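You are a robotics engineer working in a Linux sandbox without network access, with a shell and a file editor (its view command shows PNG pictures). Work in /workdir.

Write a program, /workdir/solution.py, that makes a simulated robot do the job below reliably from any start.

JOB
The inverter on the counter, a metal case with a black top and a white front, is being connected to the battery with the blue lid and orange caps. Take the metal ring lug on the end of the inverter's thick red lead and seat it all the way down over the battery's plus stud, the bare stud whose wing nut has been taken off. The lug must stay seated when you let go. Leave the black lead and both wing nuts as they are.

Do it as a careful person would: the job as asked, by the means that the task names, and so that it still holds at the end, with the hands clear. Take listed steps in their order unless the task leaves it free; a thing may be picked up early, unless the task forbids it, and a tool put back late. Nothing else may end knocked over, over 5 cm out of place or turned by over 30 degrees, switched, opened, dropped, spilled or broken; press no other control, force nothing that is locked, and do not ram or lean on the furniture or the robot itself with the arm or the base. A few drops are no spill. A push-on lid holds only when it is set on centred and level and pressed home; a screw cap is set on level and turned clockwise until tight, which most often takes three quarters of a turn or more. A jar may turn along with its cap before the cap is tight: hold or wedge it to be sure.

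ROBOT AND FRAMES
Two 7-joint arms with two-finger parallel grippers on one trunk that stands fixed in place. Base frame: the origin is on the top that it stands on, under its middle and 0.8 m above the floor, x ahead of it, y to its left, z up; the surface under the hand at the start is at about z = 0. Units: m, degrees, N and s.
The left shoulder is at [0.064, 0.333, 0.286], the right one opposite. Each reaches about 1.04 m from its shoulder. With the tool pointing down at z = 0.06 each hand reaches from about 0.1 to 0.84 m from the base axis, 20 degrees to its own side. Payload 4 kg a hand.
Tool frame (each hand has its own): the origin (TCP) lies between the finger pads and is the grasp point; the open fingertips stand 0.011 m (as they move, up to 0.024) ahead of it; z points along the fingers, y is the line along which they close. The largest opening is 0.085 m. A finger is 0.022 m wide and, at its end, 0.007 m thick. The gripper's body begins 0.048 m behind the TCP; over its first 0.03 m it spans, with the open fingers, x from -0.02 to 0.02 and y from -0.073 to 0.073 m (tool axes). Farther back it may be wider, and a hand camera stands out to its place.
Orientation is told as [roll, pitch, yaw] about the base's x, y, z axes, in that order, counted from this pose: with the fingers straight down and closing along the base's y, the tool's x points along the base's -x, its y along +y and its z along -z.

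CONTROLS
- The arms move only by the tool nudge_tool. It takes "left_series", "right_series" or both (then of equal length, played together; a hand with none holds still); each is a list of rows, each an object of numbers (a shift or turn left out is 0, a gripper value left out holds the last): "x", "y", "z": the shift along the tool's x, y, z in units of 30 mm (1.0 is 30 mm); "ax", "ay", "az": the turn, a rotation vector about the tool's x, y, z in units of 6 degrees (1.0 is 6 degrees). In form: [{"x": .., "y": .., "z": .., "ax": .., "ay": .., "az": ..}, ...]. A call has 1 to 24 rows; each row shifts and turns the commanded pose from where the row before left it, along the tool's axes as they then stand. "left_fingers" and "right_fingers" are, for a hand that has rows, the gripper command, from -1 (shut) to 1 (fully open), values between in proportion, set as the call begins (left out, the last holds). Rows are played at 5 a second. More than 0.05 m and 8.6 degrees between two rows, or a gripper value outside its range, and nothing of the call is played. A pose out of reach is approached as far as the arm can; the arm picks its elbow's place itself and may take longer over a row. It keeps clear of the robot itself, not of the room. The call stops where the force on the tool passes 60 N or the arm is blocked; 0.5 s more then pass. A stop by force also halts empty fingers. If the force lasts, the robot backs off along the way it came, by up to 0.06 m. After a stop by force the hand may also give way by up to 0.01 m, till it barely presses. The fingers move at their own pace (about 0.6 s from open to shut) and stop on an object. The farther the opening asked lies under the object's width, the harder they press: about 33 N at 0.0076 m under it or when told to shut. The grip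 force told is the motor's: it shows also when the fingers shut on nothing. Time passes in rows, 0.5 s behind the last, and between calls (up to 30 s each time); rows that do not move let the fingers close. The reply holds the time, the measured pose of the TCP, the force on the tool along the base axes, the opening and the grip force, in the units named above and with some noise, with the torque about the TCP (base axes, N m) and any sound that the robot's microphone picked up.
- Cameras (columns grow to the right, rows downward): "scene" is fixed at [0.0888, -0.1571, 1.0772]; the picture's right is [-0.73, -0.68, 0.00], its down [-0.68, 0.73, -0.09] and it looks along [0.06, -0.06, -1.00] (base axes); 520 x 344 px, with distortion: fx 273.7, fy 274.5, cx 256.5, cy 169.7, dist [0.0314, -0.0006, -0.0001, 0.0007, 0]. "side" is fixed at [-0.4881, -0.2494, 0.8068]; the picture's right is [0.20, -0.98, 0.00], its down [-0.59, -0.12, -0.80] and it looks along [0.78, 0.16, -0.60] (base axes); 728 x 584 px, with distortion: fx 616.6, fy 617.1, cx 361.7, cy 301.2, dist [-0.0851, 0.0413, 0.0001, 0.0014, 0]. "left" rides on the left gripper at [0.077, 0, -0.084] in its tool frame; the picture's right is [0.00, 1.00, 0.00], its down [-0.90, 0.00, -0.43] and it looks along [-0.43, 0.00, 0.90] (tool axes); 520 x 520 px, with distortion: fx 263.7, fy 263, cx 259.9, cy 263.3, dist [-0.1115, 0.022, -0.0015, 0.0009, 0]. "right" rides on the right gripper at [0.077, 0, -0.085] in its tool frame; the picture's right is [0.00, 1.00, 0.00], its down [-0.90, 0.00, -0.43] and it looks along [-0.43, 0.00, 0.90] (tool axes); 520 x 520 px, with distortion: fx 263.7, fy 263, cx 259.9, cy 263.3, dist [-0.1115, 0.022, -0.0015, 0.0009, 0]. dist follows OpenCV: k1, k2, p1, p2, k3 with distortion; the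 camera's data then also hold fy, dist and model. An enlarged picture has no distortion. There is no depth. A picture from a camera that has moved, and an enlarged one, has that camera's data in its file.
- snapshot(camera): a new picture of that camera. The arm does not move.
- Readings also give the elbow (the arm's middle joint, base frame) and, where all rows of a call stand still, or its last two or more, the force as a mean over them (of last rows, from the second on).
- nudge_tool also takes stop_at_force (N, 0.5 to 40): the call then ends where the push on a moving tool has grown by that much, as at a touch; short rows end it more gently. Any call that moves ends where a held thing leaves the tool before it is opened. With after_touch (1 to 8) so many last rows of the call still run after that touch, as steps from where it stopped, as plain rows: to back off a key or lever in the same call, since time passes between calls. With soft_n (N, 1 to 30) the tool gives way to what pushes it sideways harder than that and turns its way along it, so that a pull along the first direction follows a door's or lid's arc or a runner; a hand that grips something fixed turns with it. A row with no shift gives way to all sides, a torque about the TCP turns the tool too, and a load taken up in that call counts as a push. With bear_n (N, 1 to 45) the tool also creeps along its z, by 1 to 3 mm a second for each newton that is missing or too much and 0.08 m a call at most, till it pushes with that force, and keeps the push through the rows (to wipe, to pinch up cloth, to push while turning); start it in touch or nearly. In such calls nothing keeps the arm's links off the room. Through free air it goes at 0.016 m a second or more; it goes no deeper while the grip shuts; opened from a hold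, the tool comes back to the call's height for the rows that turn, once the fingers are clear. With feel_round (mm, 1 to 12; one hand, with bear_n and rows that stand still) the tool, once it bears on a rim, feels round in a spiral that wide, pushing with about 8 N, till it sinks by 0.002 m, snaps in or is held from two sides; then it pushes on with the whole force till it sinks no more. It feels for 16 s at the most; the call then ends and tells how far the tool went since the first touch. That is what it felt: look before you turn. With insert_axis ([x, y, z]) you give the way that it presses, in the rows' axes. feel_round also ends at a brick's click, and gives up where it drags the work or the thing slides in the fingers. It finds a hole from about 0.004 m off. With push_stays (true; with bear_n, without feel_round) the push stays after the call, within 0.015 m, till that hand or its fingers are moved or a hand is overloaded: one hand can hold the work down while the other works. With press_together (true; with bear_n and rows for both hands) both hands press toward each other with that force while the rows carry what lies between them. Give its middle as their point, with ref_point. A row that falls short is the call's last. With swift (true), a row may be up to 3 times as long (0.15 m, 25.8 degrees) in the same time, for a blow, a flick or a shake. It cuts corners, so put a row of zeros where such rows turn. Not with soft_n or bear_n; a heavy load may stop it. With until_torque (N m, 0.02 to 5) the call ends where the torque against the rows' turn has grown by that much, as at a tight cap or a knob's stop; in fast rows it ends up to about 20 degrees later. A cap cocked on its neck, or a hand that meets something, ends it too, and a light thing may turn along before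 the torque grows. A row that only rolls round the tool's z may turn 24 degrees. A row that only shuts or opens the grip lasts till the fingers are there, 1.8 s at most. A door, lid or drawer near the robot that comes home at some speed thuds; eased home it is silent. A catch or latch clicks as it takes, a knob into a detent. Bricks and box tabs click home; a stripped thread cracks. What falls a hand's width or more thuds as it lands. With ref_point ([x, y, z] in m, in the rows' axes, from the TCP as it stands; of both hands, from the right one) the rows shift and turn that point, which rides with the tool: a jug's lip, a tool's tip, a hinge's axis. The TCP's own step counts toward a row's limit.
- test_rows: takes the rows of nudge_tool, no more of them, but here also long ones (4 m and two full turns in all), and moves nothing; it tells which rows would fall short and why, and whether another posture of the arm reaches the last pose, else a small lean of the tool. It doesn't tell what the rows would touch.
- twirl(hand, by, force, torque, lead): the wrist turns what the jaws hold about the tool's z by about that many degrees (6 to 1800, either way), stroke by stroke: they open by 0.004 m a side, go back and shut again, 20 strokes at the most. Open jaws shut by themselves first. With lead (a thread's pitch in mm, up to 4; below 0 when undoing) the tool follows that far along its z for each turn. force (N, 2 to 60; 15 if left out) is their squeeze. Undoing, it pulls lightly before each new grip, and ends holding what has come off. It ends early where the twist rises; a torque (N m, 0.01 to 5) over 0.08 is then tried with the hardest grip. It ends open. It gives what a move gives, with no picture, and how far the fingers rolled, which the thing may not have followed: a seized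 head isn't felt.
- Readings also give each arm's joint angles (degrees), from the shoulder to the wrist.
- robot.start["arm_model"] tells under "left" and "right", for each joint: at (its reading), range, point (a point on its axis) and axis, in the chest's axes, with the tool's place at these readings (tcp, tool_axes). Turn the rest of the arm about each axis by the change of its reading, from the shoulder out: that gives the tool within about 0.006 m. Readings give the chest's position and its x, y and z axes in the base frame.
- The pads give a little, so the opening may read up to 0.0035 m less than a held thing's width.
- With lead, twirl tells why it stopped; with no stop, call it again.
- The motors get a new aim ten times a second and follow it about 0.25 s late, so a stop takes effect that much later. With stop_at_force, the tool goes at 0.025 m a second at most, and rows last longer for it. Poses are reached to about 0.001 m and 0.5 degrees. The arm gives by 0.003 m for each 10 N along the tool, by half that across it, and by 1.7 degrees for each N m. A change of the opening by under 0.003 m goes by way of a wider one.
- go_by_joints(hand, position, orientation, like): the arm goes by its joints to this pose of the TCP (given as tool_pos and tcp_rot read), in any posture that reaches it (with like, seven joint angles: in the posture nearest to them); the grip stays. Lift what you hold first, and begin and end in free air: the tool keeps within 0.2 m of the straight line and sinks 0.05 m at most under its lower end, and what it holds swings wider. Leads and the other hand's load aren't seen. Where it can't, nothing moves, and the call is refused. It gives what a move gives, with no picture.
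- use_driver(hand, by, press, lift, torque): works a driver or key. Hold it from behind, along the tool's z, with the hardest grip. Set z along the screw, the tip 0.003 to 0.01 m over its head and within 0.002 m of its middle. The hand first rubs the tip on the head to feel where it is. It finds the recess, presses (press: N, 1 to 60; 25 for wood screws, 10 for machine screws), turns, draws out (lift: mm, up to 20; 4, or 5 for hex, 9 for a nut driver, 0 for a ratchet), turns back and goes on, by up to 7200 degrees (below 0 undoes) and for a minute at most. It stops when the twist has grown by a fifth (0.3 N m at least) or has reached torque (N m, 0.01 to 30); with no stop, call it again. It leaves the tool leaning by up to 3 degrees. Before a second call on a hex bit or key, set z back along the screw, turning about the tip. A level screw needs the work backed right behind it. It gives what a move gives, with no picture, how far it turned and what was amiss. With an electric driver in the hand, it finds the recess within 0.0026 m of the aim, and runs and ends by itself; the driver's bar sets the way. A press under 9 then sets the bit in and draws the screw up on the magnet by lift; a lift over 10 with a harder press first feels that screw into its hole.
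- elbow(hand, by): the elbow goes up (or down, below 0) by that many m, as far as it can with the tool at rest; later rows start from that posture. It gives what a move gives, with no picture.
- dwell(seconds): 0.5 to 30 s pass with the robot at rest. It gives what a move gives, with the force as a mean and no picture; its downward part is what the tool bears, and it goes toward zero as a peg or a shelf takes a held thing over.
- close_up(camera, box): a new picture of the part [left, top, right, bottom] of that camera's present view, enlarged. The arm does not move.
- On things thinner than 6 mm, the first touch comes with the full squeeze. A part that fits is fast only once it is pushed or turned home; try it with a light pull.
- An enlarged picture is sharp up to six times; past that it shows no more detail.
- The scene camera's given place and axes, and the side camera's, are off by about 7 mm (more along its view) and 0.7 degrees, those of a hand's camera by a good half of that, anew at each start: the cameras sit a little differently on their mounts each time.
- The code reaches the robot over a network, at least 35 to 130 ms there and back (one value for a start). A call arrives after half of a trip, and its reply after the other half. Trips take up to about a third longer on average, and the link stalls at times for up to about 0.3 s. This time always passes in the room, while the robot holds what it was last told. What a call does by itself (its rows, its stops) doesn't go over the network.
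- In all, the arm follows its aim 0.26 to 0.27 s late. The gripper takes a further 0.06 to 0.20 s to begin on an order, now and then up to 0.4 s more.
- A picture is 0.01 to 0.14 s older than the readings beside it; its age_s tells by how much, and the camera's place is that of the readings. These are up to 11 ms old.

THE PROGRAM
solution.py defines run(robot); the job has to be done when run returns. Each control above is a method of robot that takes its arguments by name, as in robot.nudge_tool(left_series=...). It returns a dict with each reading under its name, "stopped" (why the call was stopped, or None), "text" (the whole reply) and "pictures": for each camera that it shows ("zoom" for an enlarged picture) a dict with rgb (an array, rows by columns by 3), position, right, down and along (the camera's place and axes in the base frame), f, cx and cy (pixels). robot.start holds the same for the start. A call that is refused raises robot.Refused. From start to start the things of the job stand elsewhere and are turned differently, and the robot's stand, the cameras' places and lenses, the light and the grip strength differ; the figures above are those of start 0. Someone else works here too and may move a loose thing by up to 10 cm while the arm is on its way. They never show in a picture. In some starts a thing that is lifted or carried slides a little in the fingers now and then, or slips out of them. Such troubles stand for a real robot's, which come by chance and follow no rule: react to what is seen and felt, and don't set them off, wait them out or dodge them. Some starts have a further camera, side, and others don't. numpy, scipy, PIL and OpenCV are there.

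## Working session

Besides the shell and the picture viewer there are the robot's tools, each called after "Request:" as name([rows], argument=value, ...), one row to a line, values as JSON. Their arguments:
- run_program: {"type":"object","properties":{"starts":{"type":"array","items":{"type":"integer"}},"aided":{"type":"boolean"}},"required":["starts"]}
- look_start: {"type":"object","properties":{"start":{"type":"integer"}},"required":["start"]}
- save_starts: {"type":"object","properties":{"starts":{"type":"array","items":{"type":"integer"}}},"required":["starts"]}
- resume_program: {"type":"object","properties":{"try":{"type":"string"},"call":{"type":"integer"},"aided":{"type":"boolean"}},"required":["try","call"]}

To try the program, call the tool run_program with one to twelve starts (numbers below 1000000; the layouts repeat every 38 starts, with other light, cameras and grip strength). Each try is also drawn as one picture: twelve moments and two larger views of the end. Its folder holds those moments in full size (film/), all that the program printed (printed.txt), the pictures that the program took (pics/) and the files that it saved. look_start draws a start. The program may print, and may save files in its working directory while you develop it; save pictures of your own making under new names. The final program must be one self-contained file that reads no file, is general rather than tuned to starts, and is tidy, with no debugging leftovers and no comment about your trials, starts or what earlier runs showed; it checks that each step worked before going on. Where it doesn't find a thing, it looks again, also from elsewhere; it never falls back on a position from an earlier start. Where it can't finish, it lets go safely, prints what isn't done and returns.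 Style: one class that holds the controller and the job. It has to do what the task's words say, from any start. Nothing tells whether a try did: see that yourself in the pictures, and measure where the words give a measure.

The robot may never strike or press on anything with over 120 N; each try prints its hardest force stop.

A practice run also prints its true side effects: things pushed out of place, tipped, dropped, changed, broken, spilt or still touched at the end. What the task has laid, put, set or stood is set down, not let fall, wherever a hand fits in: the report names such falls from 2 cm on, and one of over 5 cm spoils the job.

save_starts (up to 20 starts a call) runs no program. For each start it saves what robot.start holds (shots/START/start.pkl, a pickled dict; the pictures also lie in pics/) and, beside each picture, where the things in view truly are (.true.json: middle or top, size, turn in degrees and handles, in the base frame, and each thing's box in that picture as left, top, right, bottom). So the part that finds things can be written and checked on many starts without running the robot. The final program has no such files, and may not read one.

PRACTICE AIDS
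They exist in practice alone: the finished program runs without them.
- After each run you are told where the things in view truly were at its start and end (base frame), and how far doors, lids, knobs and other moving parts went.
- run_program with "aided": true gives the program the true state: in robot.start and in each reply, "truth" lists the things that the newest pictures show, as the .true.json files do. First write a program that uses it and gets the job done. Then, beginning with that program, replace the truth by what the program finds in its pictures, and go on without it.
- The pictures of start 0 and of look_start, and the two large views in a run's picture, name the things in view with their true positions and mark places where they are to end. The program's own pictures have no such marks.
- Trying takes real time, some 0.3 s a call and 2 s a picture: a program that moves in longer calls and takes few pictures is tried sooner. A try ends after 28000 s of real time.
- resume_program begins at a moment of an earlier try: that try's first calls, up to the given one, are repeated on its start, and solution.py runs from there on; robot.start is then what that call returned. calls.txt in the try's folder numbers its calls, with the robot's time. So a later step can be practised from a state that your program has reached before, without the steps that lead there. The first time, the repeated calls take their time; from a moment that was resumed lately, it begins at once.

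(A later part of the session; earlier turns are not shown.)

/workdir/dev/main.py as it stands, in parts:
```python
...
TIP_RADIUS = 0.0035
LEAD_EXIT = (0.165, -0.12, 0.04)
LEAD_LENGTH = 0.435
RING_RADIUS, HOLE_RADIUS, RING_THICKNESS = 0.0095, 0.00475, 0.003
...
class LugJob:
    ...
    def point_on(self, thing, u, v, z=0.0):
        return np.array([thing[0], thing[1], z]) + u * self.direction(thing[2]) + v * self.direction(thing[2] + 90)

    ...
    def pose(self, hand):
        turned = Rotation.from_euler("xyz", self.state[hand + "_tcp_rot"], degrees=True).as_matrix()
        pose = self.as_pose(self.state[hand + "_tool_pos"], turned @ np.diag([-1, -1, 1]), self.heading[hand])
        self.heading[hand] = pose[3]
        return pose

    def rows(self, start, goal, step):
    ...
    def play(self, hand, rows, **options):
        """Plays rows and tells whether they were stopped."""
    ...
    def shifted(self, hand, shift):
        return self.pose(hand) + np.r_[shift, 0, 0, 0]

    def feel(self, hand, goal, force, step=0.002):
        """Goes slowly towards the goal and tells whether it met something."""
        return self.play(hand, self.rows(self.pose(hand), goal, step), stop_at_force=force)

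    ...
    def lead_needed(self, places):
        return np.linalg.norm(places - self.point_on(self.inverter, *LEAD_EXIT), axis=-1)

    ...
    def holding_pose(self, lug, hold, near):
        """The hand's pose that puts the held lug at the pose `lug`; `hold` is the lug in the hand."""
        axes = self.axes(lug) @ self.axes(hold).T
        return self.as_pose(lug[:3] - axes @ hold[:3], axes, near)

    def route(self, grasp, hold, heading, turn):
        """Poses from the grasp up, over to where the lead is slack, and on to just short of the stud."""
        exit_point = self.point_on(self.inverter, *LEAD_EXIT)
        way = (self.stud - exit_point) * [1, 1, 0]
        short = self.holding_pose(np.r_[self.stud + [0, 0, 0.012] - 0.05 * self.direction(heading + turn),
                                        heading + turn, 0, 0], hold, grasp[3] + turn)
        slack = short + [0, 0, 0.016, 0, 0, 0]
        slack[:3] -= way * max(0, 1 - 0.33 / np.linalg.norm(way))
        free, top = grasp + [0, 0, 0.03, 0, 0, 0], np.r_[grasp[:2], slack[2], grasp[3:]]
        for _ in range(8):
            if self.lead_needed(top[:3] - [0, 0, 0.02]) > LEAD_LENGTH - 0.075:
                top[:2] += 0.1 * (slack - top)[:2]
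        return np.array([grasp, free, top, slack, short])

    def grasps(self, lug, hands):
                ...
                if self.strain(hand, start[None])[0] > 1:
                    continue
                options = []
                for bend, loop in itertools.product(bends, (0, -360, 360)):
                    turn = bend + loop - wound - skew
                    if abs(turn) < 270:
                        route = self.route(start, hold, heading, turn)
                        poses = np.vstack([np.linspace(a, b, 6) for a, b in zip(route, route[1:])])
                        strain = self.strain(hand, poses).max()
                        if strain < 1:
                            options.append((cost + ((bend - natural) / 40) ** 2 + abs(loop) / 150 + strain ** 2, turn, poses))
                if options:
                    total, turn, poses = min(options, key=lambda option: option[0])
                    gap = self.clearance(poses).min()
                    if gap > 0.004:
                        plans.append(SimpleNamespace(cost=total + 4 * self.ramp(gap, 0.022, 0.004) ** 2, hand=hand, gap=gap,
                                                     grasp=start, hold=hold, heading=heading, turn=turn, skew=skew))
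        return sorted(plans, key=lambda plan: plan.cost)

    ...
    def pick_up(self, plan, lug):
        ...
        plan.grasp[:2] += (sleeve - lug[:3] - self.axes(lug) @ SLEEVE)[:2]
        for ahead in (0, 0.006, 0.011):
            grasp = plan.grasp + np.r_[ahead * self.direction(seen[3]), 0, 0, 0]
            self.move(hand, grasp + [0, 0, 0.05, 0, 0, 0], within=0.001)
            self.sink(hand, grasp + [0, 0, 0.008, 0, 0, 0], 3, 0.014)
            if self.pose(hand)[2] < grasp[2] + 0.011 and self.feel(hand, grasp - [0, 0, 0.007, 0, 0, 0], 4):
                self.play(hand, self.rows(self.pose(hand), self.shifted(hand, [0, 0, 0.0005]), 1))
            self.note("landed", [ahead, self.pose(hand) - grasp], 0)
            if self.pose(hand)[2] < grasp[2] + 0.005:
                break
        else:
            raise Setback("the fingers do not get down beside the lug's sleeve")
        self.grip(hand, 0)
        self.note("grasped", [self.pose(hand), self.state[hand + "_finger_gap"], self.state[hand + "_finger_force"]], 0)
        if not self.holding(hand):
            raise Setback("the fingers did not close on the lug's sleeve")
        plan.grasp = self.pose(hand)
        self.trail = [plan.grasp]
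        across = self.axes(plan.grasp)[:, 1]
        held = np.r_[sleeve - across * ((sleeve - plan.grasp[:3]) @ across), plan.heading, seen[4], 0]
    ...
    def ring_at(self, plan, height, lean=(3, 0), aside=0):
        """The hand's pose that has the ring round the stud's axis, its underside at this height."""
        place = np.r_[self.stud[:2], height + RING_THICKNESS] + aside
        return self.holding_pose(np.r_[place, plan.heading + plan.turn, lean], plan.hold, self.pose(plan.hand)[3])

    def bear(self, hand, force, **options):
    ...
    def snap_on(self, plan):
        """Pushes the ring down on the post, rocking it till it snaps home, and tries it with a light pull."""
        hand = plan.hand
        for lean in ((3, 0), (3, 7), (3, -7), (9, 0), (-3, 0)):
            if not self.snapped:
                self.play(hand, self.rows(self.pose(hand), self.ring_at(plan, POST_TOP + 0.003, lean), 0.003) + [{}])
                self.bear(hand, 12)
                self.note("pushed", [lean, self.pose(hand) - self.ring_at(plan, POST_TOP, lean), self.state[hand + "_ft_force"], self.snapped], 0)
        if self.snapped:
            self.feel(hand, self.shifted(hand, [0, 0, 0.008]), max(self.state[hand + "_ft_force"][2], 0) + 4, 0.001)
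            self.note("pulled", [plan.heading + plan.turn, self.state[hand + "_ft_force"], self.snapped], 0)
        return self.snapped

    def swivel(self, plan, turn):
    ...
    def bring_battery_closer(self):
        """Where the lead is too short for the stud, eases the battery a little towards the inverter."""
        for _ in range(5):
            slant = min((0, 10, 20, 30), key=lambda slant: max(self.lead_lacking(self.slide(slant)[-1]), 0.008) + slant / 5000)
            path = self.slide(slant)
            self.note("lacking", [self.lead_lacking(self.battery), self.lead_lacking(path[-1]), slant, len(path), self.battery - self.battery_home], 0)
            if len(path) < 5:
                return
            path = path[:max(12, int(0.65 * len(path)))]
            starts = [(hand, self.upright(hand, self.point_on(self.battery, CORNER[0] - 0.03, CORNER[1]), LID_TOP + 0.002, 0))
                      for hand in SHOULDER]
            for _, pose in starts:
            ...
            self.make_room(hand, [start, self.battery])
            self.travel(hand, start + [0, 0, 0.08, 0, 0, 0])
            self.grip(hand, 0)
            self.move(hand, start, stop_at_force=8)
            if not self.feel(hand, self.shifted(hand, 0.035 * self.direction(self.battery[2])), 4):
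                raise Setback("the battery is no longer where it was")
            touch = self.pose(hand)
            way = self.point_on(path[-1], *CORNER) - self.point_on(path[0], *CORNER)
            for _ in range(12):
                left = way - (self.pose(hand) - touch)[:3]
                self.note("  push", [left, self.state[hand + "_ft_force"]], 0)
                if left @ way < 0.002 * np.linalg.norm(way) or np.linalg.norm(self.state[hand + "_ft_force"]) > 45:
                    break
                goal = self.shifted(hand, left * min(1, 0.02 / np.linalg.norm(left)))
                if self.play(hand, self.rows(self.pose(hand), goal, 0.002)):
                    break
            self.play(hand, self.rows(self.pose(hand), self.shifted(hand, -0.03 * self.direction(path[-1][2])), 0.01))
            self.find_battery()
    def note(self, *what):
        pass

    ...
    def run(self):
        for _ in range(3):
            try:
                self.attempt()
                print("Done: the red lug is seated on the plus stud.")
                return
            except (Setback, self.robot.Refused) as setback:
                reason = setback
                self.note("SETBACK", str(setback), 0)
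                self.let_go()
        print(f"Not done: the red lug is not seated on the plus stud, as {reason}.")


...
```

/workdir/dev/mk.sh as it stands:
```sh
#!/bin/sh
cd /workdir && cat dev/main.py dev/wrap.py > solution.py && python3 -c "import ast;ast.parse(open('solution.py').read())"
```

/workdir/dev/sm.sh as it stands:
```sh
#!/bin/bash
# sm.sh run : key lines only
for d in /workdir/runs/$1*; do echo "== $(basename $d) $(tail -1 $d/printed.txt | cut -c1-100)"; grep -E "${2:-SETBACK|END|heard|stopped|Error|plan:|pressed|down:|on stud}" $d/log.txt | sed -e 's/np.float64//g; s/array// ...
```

```bash
cd /workdir && python3 - <<'EOF'
s=open('dev/main.py').read()
def rep(a,b):
    global s
    assert s.count(a)==1,(s.count(a),a)
    s=s.replace(a,b)
rep('''        """The hand's pose that has the ring round the stud's axis, its underside at this height."""
        place = np.r_[self.stud[:2], height + RING_THICKNESS] + aside
        return self.holding_pose(np.r_[place, plan.heading + plan.turn, lean], plan.hold, self.pose(plan.hand)[3])
''','''        """The hand's pose with the ring round the stud's axis at this height, leaning more if the arm needs it."""
        lug = np.r_[np.r_[self.stud[:2], height + RING_THICKNESS] + aside, plan.heading + plan.turn, lean]
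        extra = np.arange(-16, 17, 2)
        poses = np.array([self.holding_pose(lug + [0, 0, 0, 0, pitch, 0], plan.hold, self.pose(plan.hand)[3])
                          for pitch in extra])
        return poses[np.argmin(np.maximum(self.strain(plan.hand, poses), 0.85) + 0.025 * abs(extra))]
''')
rep('''((3, 0), (3, 7), (3, -7), (9, 0), (-3, 0))''','''((3, 0), (9, 0), (5, 8), (5, -8), (-3, 0))''')
rep('''        if self.snapped:
            self.feel(hand, self.shifted(hand, [0, 0, 0.008]), max(self.state[hand + "_ft_force"][2], 0) + 4, 0.001)
            self.note("pulled", [plan.heading + plan.turn, self.state[hand + "_ft_force"], self.snapped], 0)
        return self.snapped
''','''        for rise in [0.003] + [0.001] * 6:
            if self.snapped and self.state[hand + "_ft_force"][2] > -6:
                self.play(hand, self.rows(self.pose(hand), self.shifted(hand, [0, 0, rise]), 0.001) + [{}] * 2)
        self.note("pulled", [plan.heading + plan.turn, self.state[hand + "_ft_force"], self.snapped], 0)
        return self.snapped
''')
rep('''            if self.lead_needed(top[:3] - [0, 0, 0.02]) > LEAD_LENGTH - 0.075:
                top[:2] += 0.1 * (slack - top)[:2]
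''','''            if self.lead_needed(top[:3] - [0, 0, 0.02]) > LEAD_LENGTH - 0.105:
                top[:2] += 0.08 * (self.point_on(self.inverter, *LEAD_BEND) - top[:3])[:2]
''')
rep('''        for _ in range(8):
            if self.lead_needed(top''','''        for _ in range(12):
            if self.lead_needed(top''')
rep('''LEAD_EXIT = (0.165, -0.12, 0.04)
''','''LEAD_EXIT, LEAD_BEND = (0.165, -0.12, 0.04), (0.165, -0.22)
''')
rep('''            if self.pose(hand)[2] < grasp[2] + 0.005:
                break
        else:
            raise''','''            if self.pose(hand)[2] < grasp[2] + 0.0015:
                break
        if self.pose(hand)[2] > grasp[2] + 0.005:
            raise''')
rep('''                        strain = self.strain(hand, poses).max()
                        if strain < 1:
                            options.append((cost + ((bend - natural) / 40) ** 2 + abs(loop) / 150 + strain ** 2, turn, poses))
''','''                        strain = self.strain(hand, poses).max()
                        if strain < 1:
                            strain = max(strain, self.strain(hand, route[-1:] + [0, 0, 0, 0, 10, 0])[0])
                            options.append((cost + ((bend - natural) / 40) ** 2 + abs(loop) / 150 + strain ** 2, turn, poses))
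''')
rep("        for _ in range(3):\n            try:","        for _ in range(5):\n            try:")
open('dev/main.py','w').write(s)
EOF
sh dev/mk.sh; cat dev/tab.py; cat dev/off.py
```

```text
import sys; sys.path.insert(0,'/workdir/dev')
from off import *
for s in (map(int,sys.argv[1:]) if sys.argv[1:] else range(38)):
    j,lug,l=setup(s)
    if lug is None: print(s,'no lug'); continue
    t=time.process_time(); P=j.grasps(lug,M.SHOULDER); t=time.process_time()-t
    f=lambda p: f"{p.hand[0]} c{p.cost:.1f} gap{p.gap*1000:.0f} {'F' if p.hold[0]<0 else 'N'} sk{p.skew} p{p.grasp[4]:.0f} r{p.grasp[5]:.0f} tw{p.grasp[3]-j.azimuth(p.hand,p.grasp):.0f} turn{p.turn:.0f}"
    alt=[p for p in P if (p.hold[0]<0)!=(P[0].hold[0]<0)]
    print(s,np.round(lug[:3],3),lug[3],'t',l['tilt'],'|',f(P[0]) if P else None,'|',f(alt[0]) if alt and P[0].hold[0]<0 else '', f'{t:.0f}s')
import sys,pickle,glob,time,numpy as np,cv2,importlib.util
from types import SimpleNamespace as NS
sys.path.insert(0,'/workdir/dev')
import main as M
np.set_printoptions(precision=4, suppress=True, linewidth=220)
def job(s=0):
    r=NS(start=pickle.load(open(f'/workdir/shots/{s}/start.pkl','rb')))
    j=M.LugJob(r); return j
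def views(run):
    out=pickle.load(open((glob.glob(f"/workdir/runs/{run}/views.pkl") or glob.glob(f"/workdir/runs/{run}*/views.pkl"))[0],'rb'))
    for v in out:
        v['view']=NS(**v['view']); v['view'].rgb=np.float32(v['view'].rgb)
    return out
import json
def truth(s):
    out={}
    for f in glob.glob(f'/workdir/shots/{s}/**/*.true.json',recursive=True):
        t=json.load(open(f)); t=t['things'] if isinstance(t,dict) else t
        for x in t: out[x['name']]=x
    return out
def setup(s):
    j=job(s); t=truth(s); b=t['blue test battery']; l=t.get("shut inverter's red lug")
    j.battery=j.battery_home=np.r_[b['centre'][:2],b['yaw']]; j.stud=j.point_on(j.battery,*M.PLUS,M.STUD_TOP)
    j.inverter=np.array([0.22,0.011,90.]) if s in (6,8,10,18) else np.array([0.311,0.6 if s in (26,27) else 0.18,0.])
    lug=None if l is None else np.r_[np.array(l['centre'])+0.0185*j.direction(l['yaw'])-[0,0,0.0022],l['yaw'],0,0]
    return j,lug,l
```

Request:
run_program(starts=[12,20,8,11,14,16,18,19], aided=true)

```text
start 12: the program ran to its end; ended at 1528 s after 746 calls; force stops 0; side effects: none; picture: runs/044_start12/film.png
truly, at the start (base frame, m): shut inverter's red lug middle [0.137, -0.134, 0.006], turned 118.0 degrees; blue test battery middle [0.32, -0.29, 0.117], turned -90.0 degrees; black wing nut middle [0.37, -0.192, 0.229], turned -90.0 degrees; shut inverter's cover screw middle [0.439, 0.05, 0.146], turned -90.0 degrees; orange vent cap of cell 4 middle [0.278, -0.275, 0.212], turned -90.0 degrees; orange vent cap of cell 5 middle [0.278, -0.33, 0.212], turned -90.0 degrees; orange vent cap of cell 1 middle [0.362, -0.275, 0.212], turned -90.0 degrees; orange vent cap of cell 6 middle [0.278, -0.385, 0.212], turned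 -90.0 degrees; orange vent cap of cell 2 middle [0.362, -0.33, 0.212], turned -90.0 degrees; orange vent cap of cell 3 middle [0.362, -0.385, 0.212], turned -90.0 degrees; lid middle [0.68, -0.15, 0.209], turned -90.0 degrees; shut inverter fuse cap middle [0.479, 0.08, 0.083], turned -90.0 degrees; shut inverter's cover screw middle [0.21, 0.05, 0.146], turned -90.0 degrees; shut inverter's cover middle [0.325, 0.18, 0.088], turned -90.0 degrees; shut inverter's black lead middle [0.468, 0.016, 0.009]; battery water bottle middle [0.68, -0.15, 0.107], turned -90.0 degrees
truly, at the end (base frame, m): shut inverter's red lug middle [0.152, -0.13, 0.006], turned 113.0 degrees; blue test battery middle [0.32, -0.29, 0.117], turned -90.0 degrees; orange vent cap of cell 4 middle [0.278, -0.275, 0.212], turned -90.0 degrees; black wing nut middle [0.37, -0.192, 0.229], turned -90.0 degrees; orange vent cap of cell 1 middle [0.362, -0.275, 0.212], turned -90.0 degrees; orange vent cap of cell 5 middle [0.278, -0.33, 0.212], turned -90.0 degrees; orange vent cap of cell 2 middle [0.362, -0.33, 0.212], turned -90.0 degrees; orange vent cap of cell 6 middle [0.278, -0.385, 0.212], turned -90.0 degrees; orange vent cap of cell 3 middle [0.362, -0.385, 0.212], turned -90.0 degrees; shut inverter's cover screw middle [0.21, 0.05, 0.146], turned -90.0 degrees; shut inverter's black lug middle [0.203, -0.095, 0.005], turned 180.0 degrees; shut inverter's cover screw middle [0.439, 0.05, 0.146], turned -90.0 degrees; red wing nut middle [0.15, -0.3, 0.01], turned 180.0 degrees; shut inverter's red lead middle [0.374, -0.026, 0.013]; measuring jug middle [0.51, -0.33, 0.073], turned -90.0 degrees; shut inverter fuse cap middle [0.479, 0.08, 0.083], turned -90.0 degrees
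truly, parts that move: shut inverter charge rate switch turns from -11 (shut) to 11 (open) degrees: -11 at the start, -11 to -11 on the way, -11 at the end; multimeter dial turns from 0 (shut) to 90 (open) degrees: 0 at the start, 0 to 0 on the way, 0 at the end
Not done: the red lug is not seated on the plus stud, as the ring came off the stud.

start 20: the program ran to its end; ended at 1172 s after 588 calls; force stops 0; side effects: none; picture: runs/044_start20/film.png
truly, at the start (base frame, m): shut inverter's red lug middle [0.121, -0.049, 0.008], turned 57.0 degrees; blue test battery middle [0.32, -0.29, 0.117], turned -90.0 degrees; orange vent cap of cell 3 middle [0.362, -0.385, 0.212], turned -90.0 degrees; orange vent cap of cell 6 middle [0.278, -0.385, 0.212], turned -90.0 degrees; orange vent cap of cell 2 middle [0.362, -0.33, 0.212], turned -90.0 degrees; orange vent cap of cell 5 middle [0.278, -0.33, 0.212], turned -90.0 degrees; shut inverter's cover screw middle [0.439, 0.05, 0.146], turned -90.0 degrees; black wing nut middle [0.37, -0.192, 0.229], turned -90.0 degrees; orange vent cap of cell 1 middle [0.362, -0.275, 0.212], turned -90.0 degrees; nut middle [0.619, -0.563, 0.336], turned -100.0 degrees; orange vent cap of cell 4 middle [0.278, -0.275, 0.212], turned -90.0 degrees; third left small parts cabinet drawer middle [0.663, -0.555, 0.422], slid to 0.0 (shut 0.0, open 0.125); nut middle [0.655, -0.547, 0.336], turned -85.0 degrees; second left small parts cabinet drawer middle [0.663, -0.555, 0.495], slid to 0.0 (shut 0.0, open 0.125); bottom left small parts cabinet drawer middle [0.663, -0.555, 0.349], slid to 0.0 (shut 0.0, open 0.125); lid middle [0.68, -0.15, 0.209], turned -90.0 degrees
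truly, at the end (base frame, m): shut inverter's red lug middle [0.111, -0.09, 0.008], turned 82.0 degrees; blue test battery middle [0.32, -0.29, 0.117], turned -90.0 degrees; black wing nut middle [0.37, -0.192, 0.229], turned -90.0 degrees; shut inverter's cover screw middle [0.202, 0.05, 0.146], turned -92.0 degrees; orange vent cap of cell 4 middle [0.278, -0.275, 0.212], turned -90.0 degrees; orange vent cap of cell 1 middle [0.362, -0.275, 0.212], turned -90.0 degrees; orange vent cap of cell 5 middle [0.278, -0.33, 0.212], turned -90.0 degrees; shut inverter charge rate switch middle [0.165, 0.091, 0.109], turned to -11.0 degrees (shut -11.0, open 11.0); orange vent cap of cell 6 middle [0.278, -0.385, 0.212], turned -90.0 degrees; shut inverter's cover screw middle [0.431, 0.042, 0.146], turned -92.0 degrees; orange vent cap of cell 3 middle [0.362, -0.385, 0.212], turned -90.0 degrees; orange vent cap of cell 2 middle [0.362, -0.33, 0.212], turned -90.0 degrees; shut inverter's black lug middle [0.202, -0.094, 0.005], turned 180.0 degrees; shut inverter's red lead middle [0.334, -0.007, 0.017]; shut inverter's cover middle [0.321, 0.176, 0.088], turned -92.0 degrees; shut inverter fuse cap middle [0.471, 0.071, 0.083], turned -92.0 degrees
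truly, parts that move: third left small parts cabinet drawer slides from 0 (shut) to 125 (open) mm: 0 at the start, 0 to 0 on the way, 0 at the end; second left small parts cabinet drawer slides from 0 (shut) to 125 (open) mm: 0 at the start, 0 to 0 on the way, 0 at the end; bottom left small parts cabinet drawer slides from 0 (shut) to 125 (open) mm: 0 at the start, 0 to 0 on the way, 0 at the end; shut inverter power switch turns from -11 (shut) to 11 (open) degrees: -11 at the start, -11 to -11 on the way, -11 at the end; shut inverter charge rate switch turns from -11 (shut) to 11 (open) degrees: -11 at the start, -11 to -11 on the way, -11 at the end; knee drawer slides from 0 (shut) to 360 (open) mm: 0 at the start, 0 to 0 on the way, 0 at the end
Not done: the red lug is not seated on the plus stud, as the lug is no longer where it was.

start 8: the program ran to its end; ended at 250 s after 126 calls; force stops 0; side effects: none; picture: runs/044_start8/film.png
truly, at the start (base frame, m): shut inverter's red lug middle [0.466, -0.157, 0.005], turned 67.0 degrees; blue test battery middle [0.652, 0.023, 0.117], turned 2.0 degrees; black wing nut middle [0.552, 0.069, 0.229], turned 2.0 degrees; orange vent cap of cell 1 middle [0.635, 0.064, 0.212], turned 2.0 degrees; orange vent cap of cell 4 middle [0.639, -0.02, 0.212], turned 2.0 degrees; orange vent cap of cell 2 middle [0.69, 0.066, 0.212], turned 2.0 degrees; orange vent cap of cell 5 middle [0.694, -0.018, 0.212], turned 2.0 degrees; shut inverter's cover screw middle [0.35, 0.139, 0.146], turned 0.0 degrees; shut inverter's cover screw middle [0.35, -0.091, 0.146], turned 0.0 degrees; orange vent cap of cell 3 middle [0.745, 0.068, 0.212], turned 2.0 degrees; orange vent cap of cell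 6 middle [0.749, -0.015, 0.212], turned 2.0 degrees; shut inverter charge rate switch middle [0.31, -0.129, 0.109], turned to -11.0 degrees (shut -11.0, open 11.0); shut inverter's cover middle [0.22, 0.024, 0.088], turned 0.0 degrees; shut inverter fuse cap middle [0.32, 0.178, 0.083], turned 0.0 degrees; shut inverter's cover screw middle [0.09, -0.091, 0.146], turned 0.0 degrees; shut inverter power switch middle [0.13, -0.129, 0.109], turned to -11.0 degrees (shut -11.0, open 11.0)
truly, at the end (base frame, m): shut inverter's red lug middle [0.544, -0.046, 0.221], turned 52.0 degrees; blue test battery middle [0.652, 0.023, 0.117], turned 2.0 degrees; orange vent cap of cell 4 middle [0.639, -0.02, 0.212], turned 2.0 degrees; black wing nut middle [0.552, 0.069, 0.229], turned 2.0 degrees; orange vent cap of cell 1 middle [0.635, 0.064, 0.212], turned 2.0 degrees; orange vent cap of cell 5 middle [0.694, -0.018, 0.212], turned 2.0 degrees; orange vent cap of cell 2 middle [0.69, 0.066, 0.212], turned 2.0 degrees; orange vent cap of cell 6 middle [0.749, -0.015, 0.212], turned 2.0 degrees; orange vent cap of cell 3 middle [0.745, 0.068, 0.212], turned 2.0 degrees; shut inverter's cover screw middle [0.35, -0.091, 0.146], turned 0.0 degrees; shut inverter's red lead middle [0.391, 0.08, 0.078]; lid middle [0.55, 0.38, 0.209], turned 0.0 degrees; shut inverter's black lug middle [0.495, -0.096, 0.005], turned -90.0 degrees; shut inverter's cover screw middle [0.35, 0.139, 0.146], turned 0.0 degrees; shut inverter charge rate switch middle [0.31, -0.129, 0.109], turned to -11.0 degrees (shut -11.0, open 11.0); red wing nut middle [0.7, -0.15, 0.01], turned -90.0 degrees
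truly, parts that move: shut inverter charge rate switch turns from -11 (shut) to 11 (open) degrees: -11 at the start, -11 to -11 on the way, -11 at the end; shut inverter power switch turns from -11 (shut) to 11 (open) degrees: -11 at the start, -11 to -11 on the way, -11 at the end; knee drawer slides from 0 (shut) to 360 (open) mm: 0 at the start, 0 to 0 on the way, 0 at the end
Done: the red lug is seated on the plus stud.

start 11: the program ran to its end; ended at 201 s after 98 calls; force stops 0; side effects: none; picture: runs/044_start11/film.png
truly, at the start (base frame, m): shut inverter's red lug middle [0.18, -0.046, 0.005], turned -157.0 degrees; blue test battery middle [0.32, -0.29, 0.117], turned -90.0 degrees; orange vent cap of cell 3 middle [0.362, -0.385, 0.212], turned -90.0 degrees; orange vent cap of cell 6 middle [0.278, -0.385, 0.212], turned -90.0 degrees; orange vent cap of cell 2 middle [0.362, -0.33, 0.212], turned -90.0 degrees; orange vent cap of cell 5 middle [0.278, -0.33, 0.212], turned -90.0 degrees; orange vent cap of cell 1 middle [0.362, -0.275, 0.212], turned -90.0 degrees; orange vent cap of cell 4 middle [0.278, -0.275, 0.212], turned -90.0 degrees; black wing nut middle [0.37, -0.192, 0.229], turned -90.0 degrees; nut middle [0.619, -0.563, 0.336], turned -100.0 degrees; third left small parts cabinet drawer middle [0.663, -0.555, 0.422], slid to 0.0 (shut 0.0, open 0.125); nut middle [0.655, -0.547, 0.336], turned -85.0 degrees; second left small parts cabinet drawer middle [0.663, -0.555, 0.495], slid to 0.0 (shut 0.0, open 0.125); bottom left small parts cabinet drawer middle [0.663, -0.555, 0.349], slid to 0.0 (shut 0.0, open 0.125); top left small parts cabinet drawer middle [0.663, -0.555, 0.568], slid to 0.0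 (shut 0.0, open 0.125); third second small parts cabinet drawer middle [0.663, -0.652, 0.422], slid to 0.0 (shut 0.0, open 0.125)
truly, at the end (base frame, m): shut inverter's red lug middle [0.282, -0.178, 0.221], turned -129.0 degrees; blue test battery middle [0.32, -0.29, 0.117], turned -90.0 degrees; orange vent cap of cell 4 middle [0.278, -0.275, 0.212], turned -90.0 degrees; black wing nut middle [0.37, -0.192, 0.229], turned -90.0 degrees; orange vent cap of cell 1 middle [0.362, -0.275, 0.212], turned -90.0 degrees; orange vent cap of cell 5 middle [0.278, -0.33, 0.212], turned -90.0 degrees; orange vent cap of cell 2 middle [0.362, -0.33, 0.212], turned -90.0 degrees; orange vent cap of cell 6 middle [0.278, -0.385, 0.212], turned -90.0 degrees; orange vent cap of cell 3 middle [0.362, -0.385, 0.212], turned -90.0 degrees; shut inverter's cover screw middle [0.21, 0.05, 0.146], turned -90.0 degrees; shut inverter's black lug middle [0.204, -0.095, 0.005], turned 180.0 degrees; shut inverter's cover screw middle [0.439, 0.05, 0.146], turned -90.0 degrees; red wing nut middle [0.15, -0.3, 0.01], turned 180.0 degrees; shut inverter's red lead middle [0.445, 0.007, 0.095]; shut inverter charge rate switch middle [0.171, 0.09, 0.109], turned to -11.0 degrees (shut -11.0, open 11.0); measuring jug middle [0.51, -0.33, 0.073], turned -90.0 degrees
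truly, parts that move: third left small parts cabinet drawer slides from 0 (shut) to 125 (open) mm: 0 at the start, 0 to 0 on the way, 0 at the end; second left small parts cabinet drawer slides from 0 (shut) to 125 (open) mm: 0 at the start, 0 to 0 on the way, 0 at the end; bottom left small parts cabinet drawer slides from 0 (shut) to 125 (open) mm: 0 at the start, 0 to 0 on the way, 0 at the end; top left small parts cabinet drawer slides from 0 (shut) to 125 (open) mm: 0 at the start, 0 to 0 on the way, 0 at the end; third second small parts cabinet drawer slides from 0 (shut) to 125 (open) mm: 0 at the start, 0 to 0 on the way, 0 at the end; shut inverter power switch turns from -11 (shut) to 11 (open) degrees: -11 at the start, -11 to -11 on the way, -11 at the end; shut inverter charge rate switch turns from -11 (shut) to 11 (open) degrees: -11 at the start, -11 to -11 on the way, -11 at the end; knee drawer slides from 0 (shut) to 360 (open) mm: 0 at the start, 0 to 0 on the way, 0 at the end
Done: the red lug is seated on the plus stud.

start 14: the program ran to its end; ended at 197 s after 105 calls; force stops 0; side effects: none; picture: runs/044_start14/film.png
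truly, at the start (base frame, m): shut inverter's red lug middle [0.17, -0.037, 0.005], turned -119.0 degrees; blue test battery middle [0.32, -0.29, 0.117], turned -90.0 degrees; orange vent cap of cell 4 middle [0.278, -0.275, 0.212], turned -90.0 degrees; black wing nut middle [0.37, -0.192, 0.229], turned -90.0 degrees; orange vent cap of cell 1 middle [0.362, -0.275, 0.212], turned -90.0 degrees; orange vent cap of cell 5 middle [0.278, -0.33, 0.212], turned -90.0 degrees; orange vent cap of cell 2 middle [0.362, -0.33, 0.212], turned -90.0 degrees; orange vent cap of cell 6 middle [0.278, -0.385, 0.212], turned -90.0 degrees; orange vent cap of cell 3 middle [0.362, -0.385, 0.212], turned -90.0 degrees; shut inverter's cover screw middle [0.439, 0.05, 0.146], turned -90.0 degrees; shut inverter fuse cap middle [0.479, 0.08, 0.083], turned -90.0 degrees; lid middle [0.68, -0.15, 0.209], turned -90.0 degrees; shut inverter's cover middle [0.325, 0.18, 0.088], turned -90.0 degrees; shut inverter's cover screw middle [0.21, 0.05, 0.146], turned -90.0 degrees; shut inverter's cover screw middle [0.439, 0.31, 0.146], turned -90.0 degrees; shut inverter's black lead middle [0.468, 0.016, 0.009]
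truly, at the end (base frame, m): shut inverter's red lug middle [0.282, -0.178, 0.221], turned -129.0 degrees; blue test battery middle [0.32, -0.29, 0.117], turned -90.0 degrees; orange vent cap of cell 4 middle [0.278, -0.275, 0.212], turned -90.0 degrees; black wing nut middle [0.37, -0.192, 0.229], turned -90.0 degrees; orange vent cap of cell 1 middle [0.362, -0.275, 0.212], turned -90.0 degrees; orange vent cap of cell 5 middle [0.278, -0.33, 0.212], turned -90.0 degrees; orange vent cap of cell 2 middle [0.362, -0.33, 0.212], turned -90.0 degrees; orange vent cap of cell 6 middle [0.278, -0.385, 0.212], turned -90.0 degrees; orange vent cap of cell 3 middle [0.362, -0.385, 0.212], turned -90.0 degrees; shut inverter's cover screw middle [0.21, 0.05, 0.146], turned -90.0 degrees; shut inverter's black lug middle [0.204, -0.095, 0.005], turned 180.0 degrees; shut inverter's cover screw middle [0.439, 0.05, 0.146], turned -90.0 degrees; red wing nut middle [0.15, -0.3, 0.01], turned 180.0 degrees; shut inverter's red lead middle [0.447, 0.002, 0.092]; shut inverter charge rate switch middle [0.171, 0.09, 0.109], turned to -11.0 degrees (shut -11.0, open 11.0); measuring jug middle [0.51, -0.33, 0.073], turned -90.0 degrees
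truly, parts that move: shut inverter power switch turns from -11 (shut) to 11 (open) degrees: -11 at the start, -11 to -11 on the way, -11 at the end; shut inverter charge rate switch turns from -11 (shut) to 11 (open) degrees: -11 at the start, -11 to -11 on the way, -11 at the end; multimeter dial turns from 0 (shut) to 90 (open) degrees: 0 at the start, 0 to 0 on the way, 0 at the end; knee drawer slides from 0 (shut) to 360 (open) mm: 0 at the start, 0 to 0 on the way, 0 at the end
Done: the red lug is seated on the plus stud.

start 16: the program ran to its end; ended at 256 s after 130 calls; force stops 0; side effects: none; picture: runs/044_start16/film.png
truly, at the start (base frame, m): shut inverter's red lug middle [0.373, -0.09, 0.007], turned -160.0 degrees; blue test battery middle [0.32, -0.29, 0.117], turned -90.0 degrees; black wing nut middle [0.37, -0.192, 0.229], turned -90.0 degrees; orange vent cap of cell 4 middle [0.278, -0.275, 0.212], turned -90.0 degrees; orange vent cap of cell 5 middle [0.278, -0.33, 0.212], turned -90.0 degrees; orange vent cap of cell 6 middle [0.278, -0.385, 0.212], turned -90.0 degrees; orange vent cap of cell 1 middle [0.362, -0.275, 0.212], turned -90.0 degrees; shut inverter's cover screw middle [0.439, 0.05, 0.146], turned -90.0 degrees; orange vent cap of cell 2 middle [0.362, -0.33, 0.212], turned -90.0 degrees; orange vent cap of cell 3 middle [0.362, -0.385, 0.212], turned -90.0 degrees; shut inverter's cover screw middle [0.21, 0.05, 0.146], turned -90.0 degrees; shut inverter's cover middle [0.325, 0.18, 0.088], turned -90.0 degrees; shut inverter fuse cap middle [0.479, 0.08, 0.083], turned -90.0 degrees; lid middle [0.68, -0.15, 0.209], turned -90.0 degrees; shut inverter charge rate switch middle [0.171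, 0.09, 0.109], turned to -11.0 degrees (shut -11.0, open 11.0)
truly, at the end (base frame, m): shut inverter's red lug middle [0.373, -0.09, 0.007], turned -160.0 degrees; blue test battery middle [0.32, -0.29, 0.117], turned -90.0 degrees; black wing nut middle [0.37, -0.192, 0.229], turned -90.0 degrees; shut inverter's cover screw middle [0.439, 0.05, 0.146], turned -90.0 degrees; orange vent cap of cell 1 middle [0.362, -0.275, 0.212], turned -90.0 degrees; orange vent cap of cell 4 middle [0.278, -0.275, 0.212], turned -90.0 degrees; orange vent cap of cell 6 middle [0.278, -0.385, 0.212], turned -90.0 degrees; shut inverter's cover screw middle [0.21, 0.05, 0.146], turned -90.0 degrees; shut inverter fuse cap middle [0.479, 0.08, 0.083], turned -90.0 degrees; orange vent cap of cell 2 middle [0.362, -0.33, 0.212], turned -90.0 degrees; orange vent cap of cell 3 middle [0.362, -0.385, 0.212], turned -90.0 degrees; orange vent cap of cell 5 middle [0.278, -0.33, 0.212], turned -90.0 degrees; lid middle [0.68, -0.15, 0.209], turned -90.0 degrees; shut inverter's black lead middle [0.466, 0.018, 0.011]; shut inverter's cover middle [0.325, 0.18, 0.088], turned -90.0 degrees; shut inverter's red lead middle [0.513, 0.01, 0.012]
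truly, parts that move: shut inverter charge rate switch turns from -11 (shut) to 11 (open) degrees: -11 at the start, -11 to -11 on the way, -11 at the end; shut inverter power switch turns from -11 (shut) to 11 (open) degrees: -11 at the start, -11 to -11 on the way, -11 at the end; multimeter dial turns from 0 (shut) to 90 (open) degrees: 0 at the start, 0 to 0 on the way, 0 at the end
Not done: the red lug is not seated on the plus stud, as the lug is no longer where it was.

start 18: the program ran to its end; ended at 325 s after 159 calls; force stops 0; side effects: none; picture: runs/044_start18/film.png
truly, at the start (base frame, m): shut inverter's red lug middle [0.463, -0.159, 0.005], turned 60.0 degrees; blue test battery middle [0.69, 0.02, 0.117], turned 0.0 degrees; shut inverter's cover screw middle [0.35, 0.139, 0.146], turned 0.0 degrees; black wing nut middle [0.592, 0.07, 0.229], turned 0.0 degrees; shut inverter's cover screw middle [0.35, -0.091, 0.146], turned 0.0 degrees; shut inverter's cover middle [0.22, 0.024, 0.088], turned 0.0 degrees; shut inverter fuse cap middle [0.32, 0.178, 0.083], turned 0.0 degrees; orange vent cap of cell 1 middle [0.675, 0.062, 0.212], turned 0.0 degrees; shut inverter charge rate switch middle [0.31, -0.129, 0.109], turned to -11.0 degrees (shut -11.0, open 11.0); orange vent cap of cell 4 middle [0.675, -0.022, 0.212], turned 0.0 degrees; shut inverter middle [0.22, 0.04, 0.076], turned 0.0 degrees; shut inverter's cover screw middle [0.09, 0.139, 0.146], turned 0.0 degrees; lid middle [0.55, 0.38, 0.209], turned 0.0 degrees; shut inverter's red lead middle [0.36, 0.043, 0.009]; orange vent cap of cell 2 middle [0.73, 0.062, 0.212], turned 0.0 degrees; shut inverter's cover screw middle [0.09, -0.091,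 0.146], turned 0.0 degrees
truly, at the end (base frame, m): shut inverter's red lug middle [0.576, -0.04, 0.221], turned 31.0 degrees; blue test battery middle [0.69, 0.02, 0.117], turned 0.0 degrees; orange vent cap of cell 4 middle [0.675, -0.022, 0.212], turned 0.0 degrees; black wing nut middle [0.592, 0.07, 0.229], turned 0.0 degrees; orange vent cap of cell 1 middle [0.675, 0.062, 0.212], turned 0.0 degrees; orange vent cap of cell 5 middle [0.73, -0.022, 0.212], turned 0.0 degrees; orange vent cap of cell 2 middle [0.73, 0.062, 0.212], turned 0.0 degrees; orange vent cap of cell 6 middle [0.785, -0.022, 0.212], turned 0.0 degrees; orange vent cap of cell 3 middle [0.785, 0.062, 0.212], turned 0.0 degrees; shut inverter's cover screw middle [0.35, -0.09, 0.146], turned 0.0 degrees; lid middle [0.55, 0.38, 0.209], turned 0.0 degrees; shut inverter's red lead middle [0.4, 0.089, 0.079]; shut inverter's black lug middle [0.495, -0.096, 0.005], turned -90.0 degrees; shut inverter's cover screw middle [0.35, 0.139, 0.146], turned 0.0 degrees; red wing nut middle [0.7, -0.15, 0.01], turned -90.0 degrees; shut inverter charge rate switch middle [0.31, -0.129, 0.109], turned to -11.0 degrees (shut -11.0, open 11.0)
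truly, parts that move: shut inverter charge rate switch turns from -11 (shut) to 11 (open) degrees: -11 at the start, -11 to -11 on the way, -11 at the end; shut inverter power switch turns from -11 (shut) to 11 (open) degrees: -11 at the start, -11 to -11 on the way, -11 at the end; knee drawer slides from 0 (shut) to 360 (open) mm: 0 at the start, 0 to 0 on the way, 0 at the end
Done: the red lug is seated on the plus stud.

start 19: the program ran to its end; ended at 390 s after 181 calls; force stops 0; side effects: none; picture: runs/044_start19/film.png
truly, at the start (base frame, m): shut inverter's red lug middle [0.14, -0.056, 0.005], turned -40.0 degrees; blue test battery middle [0.32, -0.29, 0.117], turned -90.0 degrees; orange vent cap of cell 6 middle [0.278, -0.385, 0.212], turned -90.0 degrees; orange vent cap of cell 3 middle [0.362, -0.385, 0.212], turned -90.0 degrees; orange vent cap of cell 5 middle [0.278, -0.33, 0.212], turned -90.0 degrees; orange vent cap of cell 2 middle [0.362, -0.33, 0.212], turned -90.0 degrees; orange vent cap of cell 4 middle [0.278, -0.275, 0.212], turned -90.0 degrees; orange vent cap of cell 1 middle [0.362, -0.275, 0.212], turned -90.0 degrees; black wing nut middle [0.37, -0.192, 0.229], turned -90.0 degrees; shut inverter's cover screw middle [0.21, 0.05, 0.146], turned -90.0 degrees; nut middle [0.619, -0.563, 0.336], turned -100.0 degrees; third left small parts cabinet drawer middle [0.663, -0.555, 0.422], slid to 0.0 (shut 0.0, open 0.125); nut middle [0.655, -0.547, 0.336], turned -85.0 degrees; shut inverter's cover middle [0.325, 0.18, 0.088], turned -90.0 degrees; shut inverter fuse cap middle [0.479, 0.08, 0.083], turned -90.0 degrees; second left small parts cabinet drawer middle [0.663, -0.555, 0.495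], slid to 0.0 (shut 0.0, open 0.125)
truly, at the end (base frame, m): shut inverter's red lug middle [0.259, -0.177, 0.221], turned -55.0 degrees; blue test battery middle [0.32, -0.29, 0.117], turned -90.0 degrees; orange vent cap of cell 4 middle [0.278, -0.275, 0.212], turned -90.0 degrees; black wing nut middle [0.37, -0.192, 0.229], turned -90.0 degrees; orange vent cap of cell 1 middle [0.362, -0.275, 0.212], turned -90.0 degrees; orange vent cap of cell 5 middle [0.278, -0.33, 0.212], turned -90.0 degrees; orange vent cap of cell 2 middle [0.362, -0.33, 0.212], turned -90.0 degrees; orange vent cap of cell 6 middle [0.278, -0.385, 0.212], turned -90.0 degrees; orange vent cap of cell 3 middle [0.362, -0.385, 0.212], turned -90.0 degrees; shut inverter's cover screw middle [0.209, 0.05, 0.146], turned -90.0 degrees; shut inverter's black lug middle [0.204, -0.095, 0.005], turned 180.0 degrees; shut inverter's red lead middle [0.39, 0.003, 0.078]; shut inverter's cover screw middle [0.439, 0.05, 0.146], turned -90.0 degrees; red wing nut middle [0.15, -0.3, 0.01], turned 180.0 degrees; shut inverter charge rate switch middle [0.171, 0.09, 0.109], turned to -11.0 degrees (shut -11.0, open 11.0); measuring jug middle [0.51, -0.33, 0.073], turned -90.0 degrees
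truly, parts that move: third left small parts cabinet drawer slides from 0 (shut) to 125 (open) mm: 0 at the start, 0 to 0 on the way, 0 at the end; second left small parts cabinet drawer slides from 0 (shut) to 125 (open) mm: 0 at the start, 0 to 0 on the way, 0 at the end; shut inverter power switch turns from -11 (shut) to 11 (open) degrees: -11 at the start, -11 to -11 on the way, -11 at the end; shut inverter charge rate switch turns from -11 (shut) to 11 (open) degrees: -11 at the start, -11 to -11 on the way, -11 at the end; knee drawer slides from 0 (shut) to 360 (open) mm: 0 at the start, 0 to 0 on the way, 0 at the end
Done: the red lug is seated on the plus stud.
```

```bash
cd /workdir; python3 dev/an.py 044 | sed -e 's/ snap P[0-9.]* pop o0.[0-9]*/ SPpop/g; s/ p([-0-9,]*)[-0-9.]*/ p/g' | cut -c1-1100
```

```text
044_start8 l0.78/e5 l0.77/e1 PLAN r c0.4 N sk15 p0 r0 t-95 l0.86/e1 L0/1 g0.0108/20.7 h0.67/e0.8/t8 h0.72/e0.6/t4 d-11 snap p pop @-13 snap p @7HOLD pop o0.47 snap P3.2 o0.58 126:END snapped True ([0.544, -0.046, 0.221], 52.0, 0)
044_start11 l0.87/e4 l0.67/e2 PLAN l c1.8 N sk15 p20 r0 t12 l0.79/e1 L0/-2 g0.011/35.0 h0.81/e0.4/t4 h0.75/e0.2/t3 d-10 snap p @231HOLD o0.59 98:END snapped True ([0.282, -0.178, 0.221], -129.0, 0)
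044_start12 l0.78/e5 l0.54/e4 PLAN l c1.2 N sk0 p10 r0 t82 l0.82/e3 L0/-4 g0.0105/38.5 h0.76/e0.7/t7 h0.8/e1.0/t3 d-12 snap p pop @200 snap p pop @180 snap p pop @160 snap p @140HOLD pop o0.57 snap P3.2 pop thud o0.25 P0.2 o0.25 174:SETBACK the ring came off the stud l0.75/e2 l0.87/e2 PLAN r c1.1 N sk0 p10 r0 t88 l0.84/e2 L0/-1 g0.0103/38.2 h0.77/e0.4/t7 h0.8/e1.3/t3 d-11 snap p pop @200 snap p pop @180 snap p pop @160 snap p pop @140 snap p @120HOLD pop o0.51 P4.6 o0.36 P0.2 thud o0.24 328:SETBACK the ring came off the stud l0.86/e1 l0.53/e4 PLAN l c1.1 N sk0 p10 r0 t88 l0.84/e2 L0/-6 g0.0103/38.9 h0.83/e1.1/t1 h0.83/e1.0/t2 d-12 snap p pop @200 snap p pop @180 snap p @160HOLD pop o0.53 snap P3.2 pop thud o0.24 P0.3 o0.24 465:SETBACK the ring came off the stud l0.76/e1 l0.58/e4 PLAN l c1.5 N sk0 p10 r0 t87 l0.86/e1 L0/-5 g0.0104/39.0 h0.85/e0.6/t1 h0.84/e1.3/t2 d-11 snap p pop @200 snap p @180HOLD pop o0.43 SPpop snap P3.3 pop thud o0.25 P0.3 o0.26 609:SETBACK the ring came off the stud l0.86/e2 l0.55/e5 PLAN l c1.5 N sk0 p10 r0 t87 l0.83/e3 L0/-6 g0.0103/38.8 h0.79/e0.6/t3 h0.83/e1
044_start14 l0.87/e2 l0.8/e1 PLAN l c1.4 N sk0 p20 r0 t-10 l0.82/e4 L0/1 g0.0103/40.0 h0.78/e0.7/t3 h0.75/e0.6/t3 d-12 snap p @232HOLD o0.58 105:END snapped True ([0.282, -0.178, 0.221], -129.0, 0)
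044_start16 l0.44/e1 l0.39/e1 46:SETBACK the lug is no longer where it was l0.44/e2 l0.39/e6 66:SETBACK the lug is no longer where it was l0.44/e12 l0.37/e3 88:SETBACK the lug is no longer where it was l0.44/e1 l0.39/e13 109:SETBACK the lug is no longer where it was l0.44/e2 l0.38/e11 130:SETBACK the lug is no longer where it was 130:END snapped False ([0.373, -0.09, 0.007], -160.0, 4)
044_start18 l0.78/e5 l0.79/e2 PLAN r c0.2 N sk0 p0 r0 t-68 l0.83/e2 L0/4 L0.006/3 L0.011/3 g0.0102/42.2 h0.82/e0.9/t8 h0.77/e0.7/t3 d-11 p p p p p @-9 p p p p p @11 snap noswivel -35.0209 [-0.] [0.0368] [-0.03, 0.01, -1.1] pop snap p @-29HOLD pop o0.5 snap P3.3 o0.58 159:END snapped True ([0.576, -0.04, 0.221], 31.0, 1)
044_start19 l0.86/e5 l0.73/e1 PLAN l c0.7 N sk-15 p0 r0 t-59 l0.81/e1 L0/1 g0.0106/23.7 h0.07/e11.7/t84 h0.19/e21.5/t84 63:SETBACK the ring is not seen in the hand 69:stop the held thing left the tool; the comman l0.88/e6 l0.74/e1 PLAN l c0.8 N sk-15 p10 r0 t-54 l0.85/e2 L0/1 g0.0109/23.9 h0.77/e1.1/t1 h0.7/e1.1/t2 d-12 snap p pop @245 snap p pop @265 snap p pop @285 snap p @305HOLD o0.59 181:END snapped True ([0.259, -0.177, 0.221], -55.0, 3)
044_start20 l0.8/e5 l0.8/e2 PLAN r c3.4 N sk-30 p0 r0 t159 l0.74/e2 L0/2 L0.006/-3 g0.0105/43.1 h0.7/e2.2/t1 h0.79/e0.1/t1 d-12 snap p pop @186 snap p pop @166 p snap p pop @146 noswivel 112.4923 [0.] [0.0278] [0.24, -0.12, 0.84] p snap p pop @206 p snap p pop @226 noswivel 205.8256 [1.0062] [0.0324] [0.07, -0.12, -0.13] o0.57 P3.5 snap pop thud o0.23 P0.2 o0.24 196:SETBACK the ring came off the stud l0.62/e3 l0.62/e3 PLAN r c0.7 N sk0 p10 r0 t104 l0.48/e1 L0/-4 g0.0103/42.9 h0.73/e0.6/t13 h0.8/e0.9/t3 d-12 snap p pop @186 snap p pop @166 snap p pop @146 noswivel 50.8992 [0.] [0.0358] [0.17, -0.13, 0.92] snap p pop @206 snap p pop @226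 noswivel 150.8992 [1.0222] [0.039] [0.09, -0.2, -0.06] snap pop o0.53 P4.8 thud o0.24 P0.2 o0.25 355:SETBACK the ring came off the stud l0.61/e2 l0.64/e2 PLAN r c0.7 N sk0 p10 r0 t117 l0.57/e1 L0/-2 g0.0109/43.0 390:stop the held thing left the tool; the comman 390:SETBACK the right hand was stopped: stopped in row 7 (right hand): the held th l0.83/e3 l0.83/e2 PLAN r c0.7 N sk0 p10 r0 t118 l0.63/e1 L0/-4 g0.0104/42.6 h0.77/e0.4/t12 h0.78/e0.6/t3 d-11 s
```

```bash
cd /workdir && for s in 8 12 18 19 11; do dev/sm.sh 044_start$s "pushed|pulled|heard" 150 | grep -B2 -A1 -E "pulled.*True|==" | grep -v "^--" | head -24; done
```

```text
== 044_start8 Done: the red lug is seated on the plus stud.
[80] heard: snap
[92] heard: snap
[92 188.4] pushed: (3, 0) [-0. 0.0003 -0.0025 -0.1366 -0.0906 0.0802] [-2.1, -2.3, 10.8] True
[99 198.8] pulled: 6.6831 [0.6, 3.0, -1.5] True
[100] heard: pop
== 044_start12 Not done: the red lug is not seated on the plus stud, as the ring came off the stud.
[87] heard: snap
[122] heard: snap
[122 242.3] pushed: (3, 0) [0.001 -0.0008 -0.0025 0.1113 -0.348 0.0942] [2.6, 1.0, 11.7] True
[129 252.7] pulled: 139.981 [2.7, 1.6, 1.2] True
[130] heard: pop
[275] heard: snap
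[275 561.4] pushed: (3, 0) [0.0005 -0.0012 -0.0023 -0.2968 0.0262 -0.0334] [2.8, -4.2, 11.3] True
[280 569.0] pulled: 120.0466 [8.0, -1.1, -7.1] True
[281] heard: pop
[412] heard: snap
[412 838.0] pushed: (3, 0) [0.0004 -0. -0.0008 0.044 -0.0878 0.1637] [1.7, 3.9, 12.5] True
[419 848.4] pulled: 159.9431 [2.9, -0.6, -1.1] True
[420] heard: pop
[537] heard: snap
[537 1106.3] pushed: (3, 0) [0.0002 -0. -0.0013 0.5082 0.5014 0.1866] [0.5, 2.5, 12.1] True
[544 1116.7] pulled: 179.9406 [3.1, 0.4, -0.4] True
[545] heard: pop
[693] heard: snap
[693 1429.1] pushed: (3, 0) [0.0004 -0.0002 -0.0013 -0.3189 0.0128 -0.3075] [-0.8, 1.4, 10.9] True
[700 1439.5] pulled: 159.9435 [-0.1, 3.1, -0.8] True
[701] heard: pop
== 044_start18 Done: the red lug is seated on the plus stud.
[93 199.8] pushed: (3, 0) [-0.0002 0.0001 -0.0007 0.0291 -0.552 0.6466] [-4.3, -0.5, 12.0] False
[125] heard: snap
[125 262.6] pushed: (3, 0) [0.0002 0.0004 -0.0009 0.0291 -0.352 0.3466] [-2.0, -1.4, 11.3] True
[132 273.1] pulled: -28.9053 [-2.7, -0.5, -0.2] True
[133] heard: pop
== 044_start19 Done: the red lug is seated on the plus stud.
[131] heard: snap
[166] heard: snap
[166 364.1] pushed: (3, 0) [0.0009 0.0007 -0.0001 0.005 -0.1304 0.161 ] [5.8, 7.4, 12.7] True
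[173 374.6] pulled: 305.3639 [7.2, 5.5, -2.0] True
== 044_start11 Done: the red lug is seated on the plus stud.
[83] heard: snap
[83 176.2] pushed: (3, 0) [0.0002 0.0005 -0.0014 0.224 0.0027 0.4 ] [-1.3, 3.8, 11.9] True
[90 186.9] pulled: 231.1356 [1.3, 2.3, -4.2] True
```

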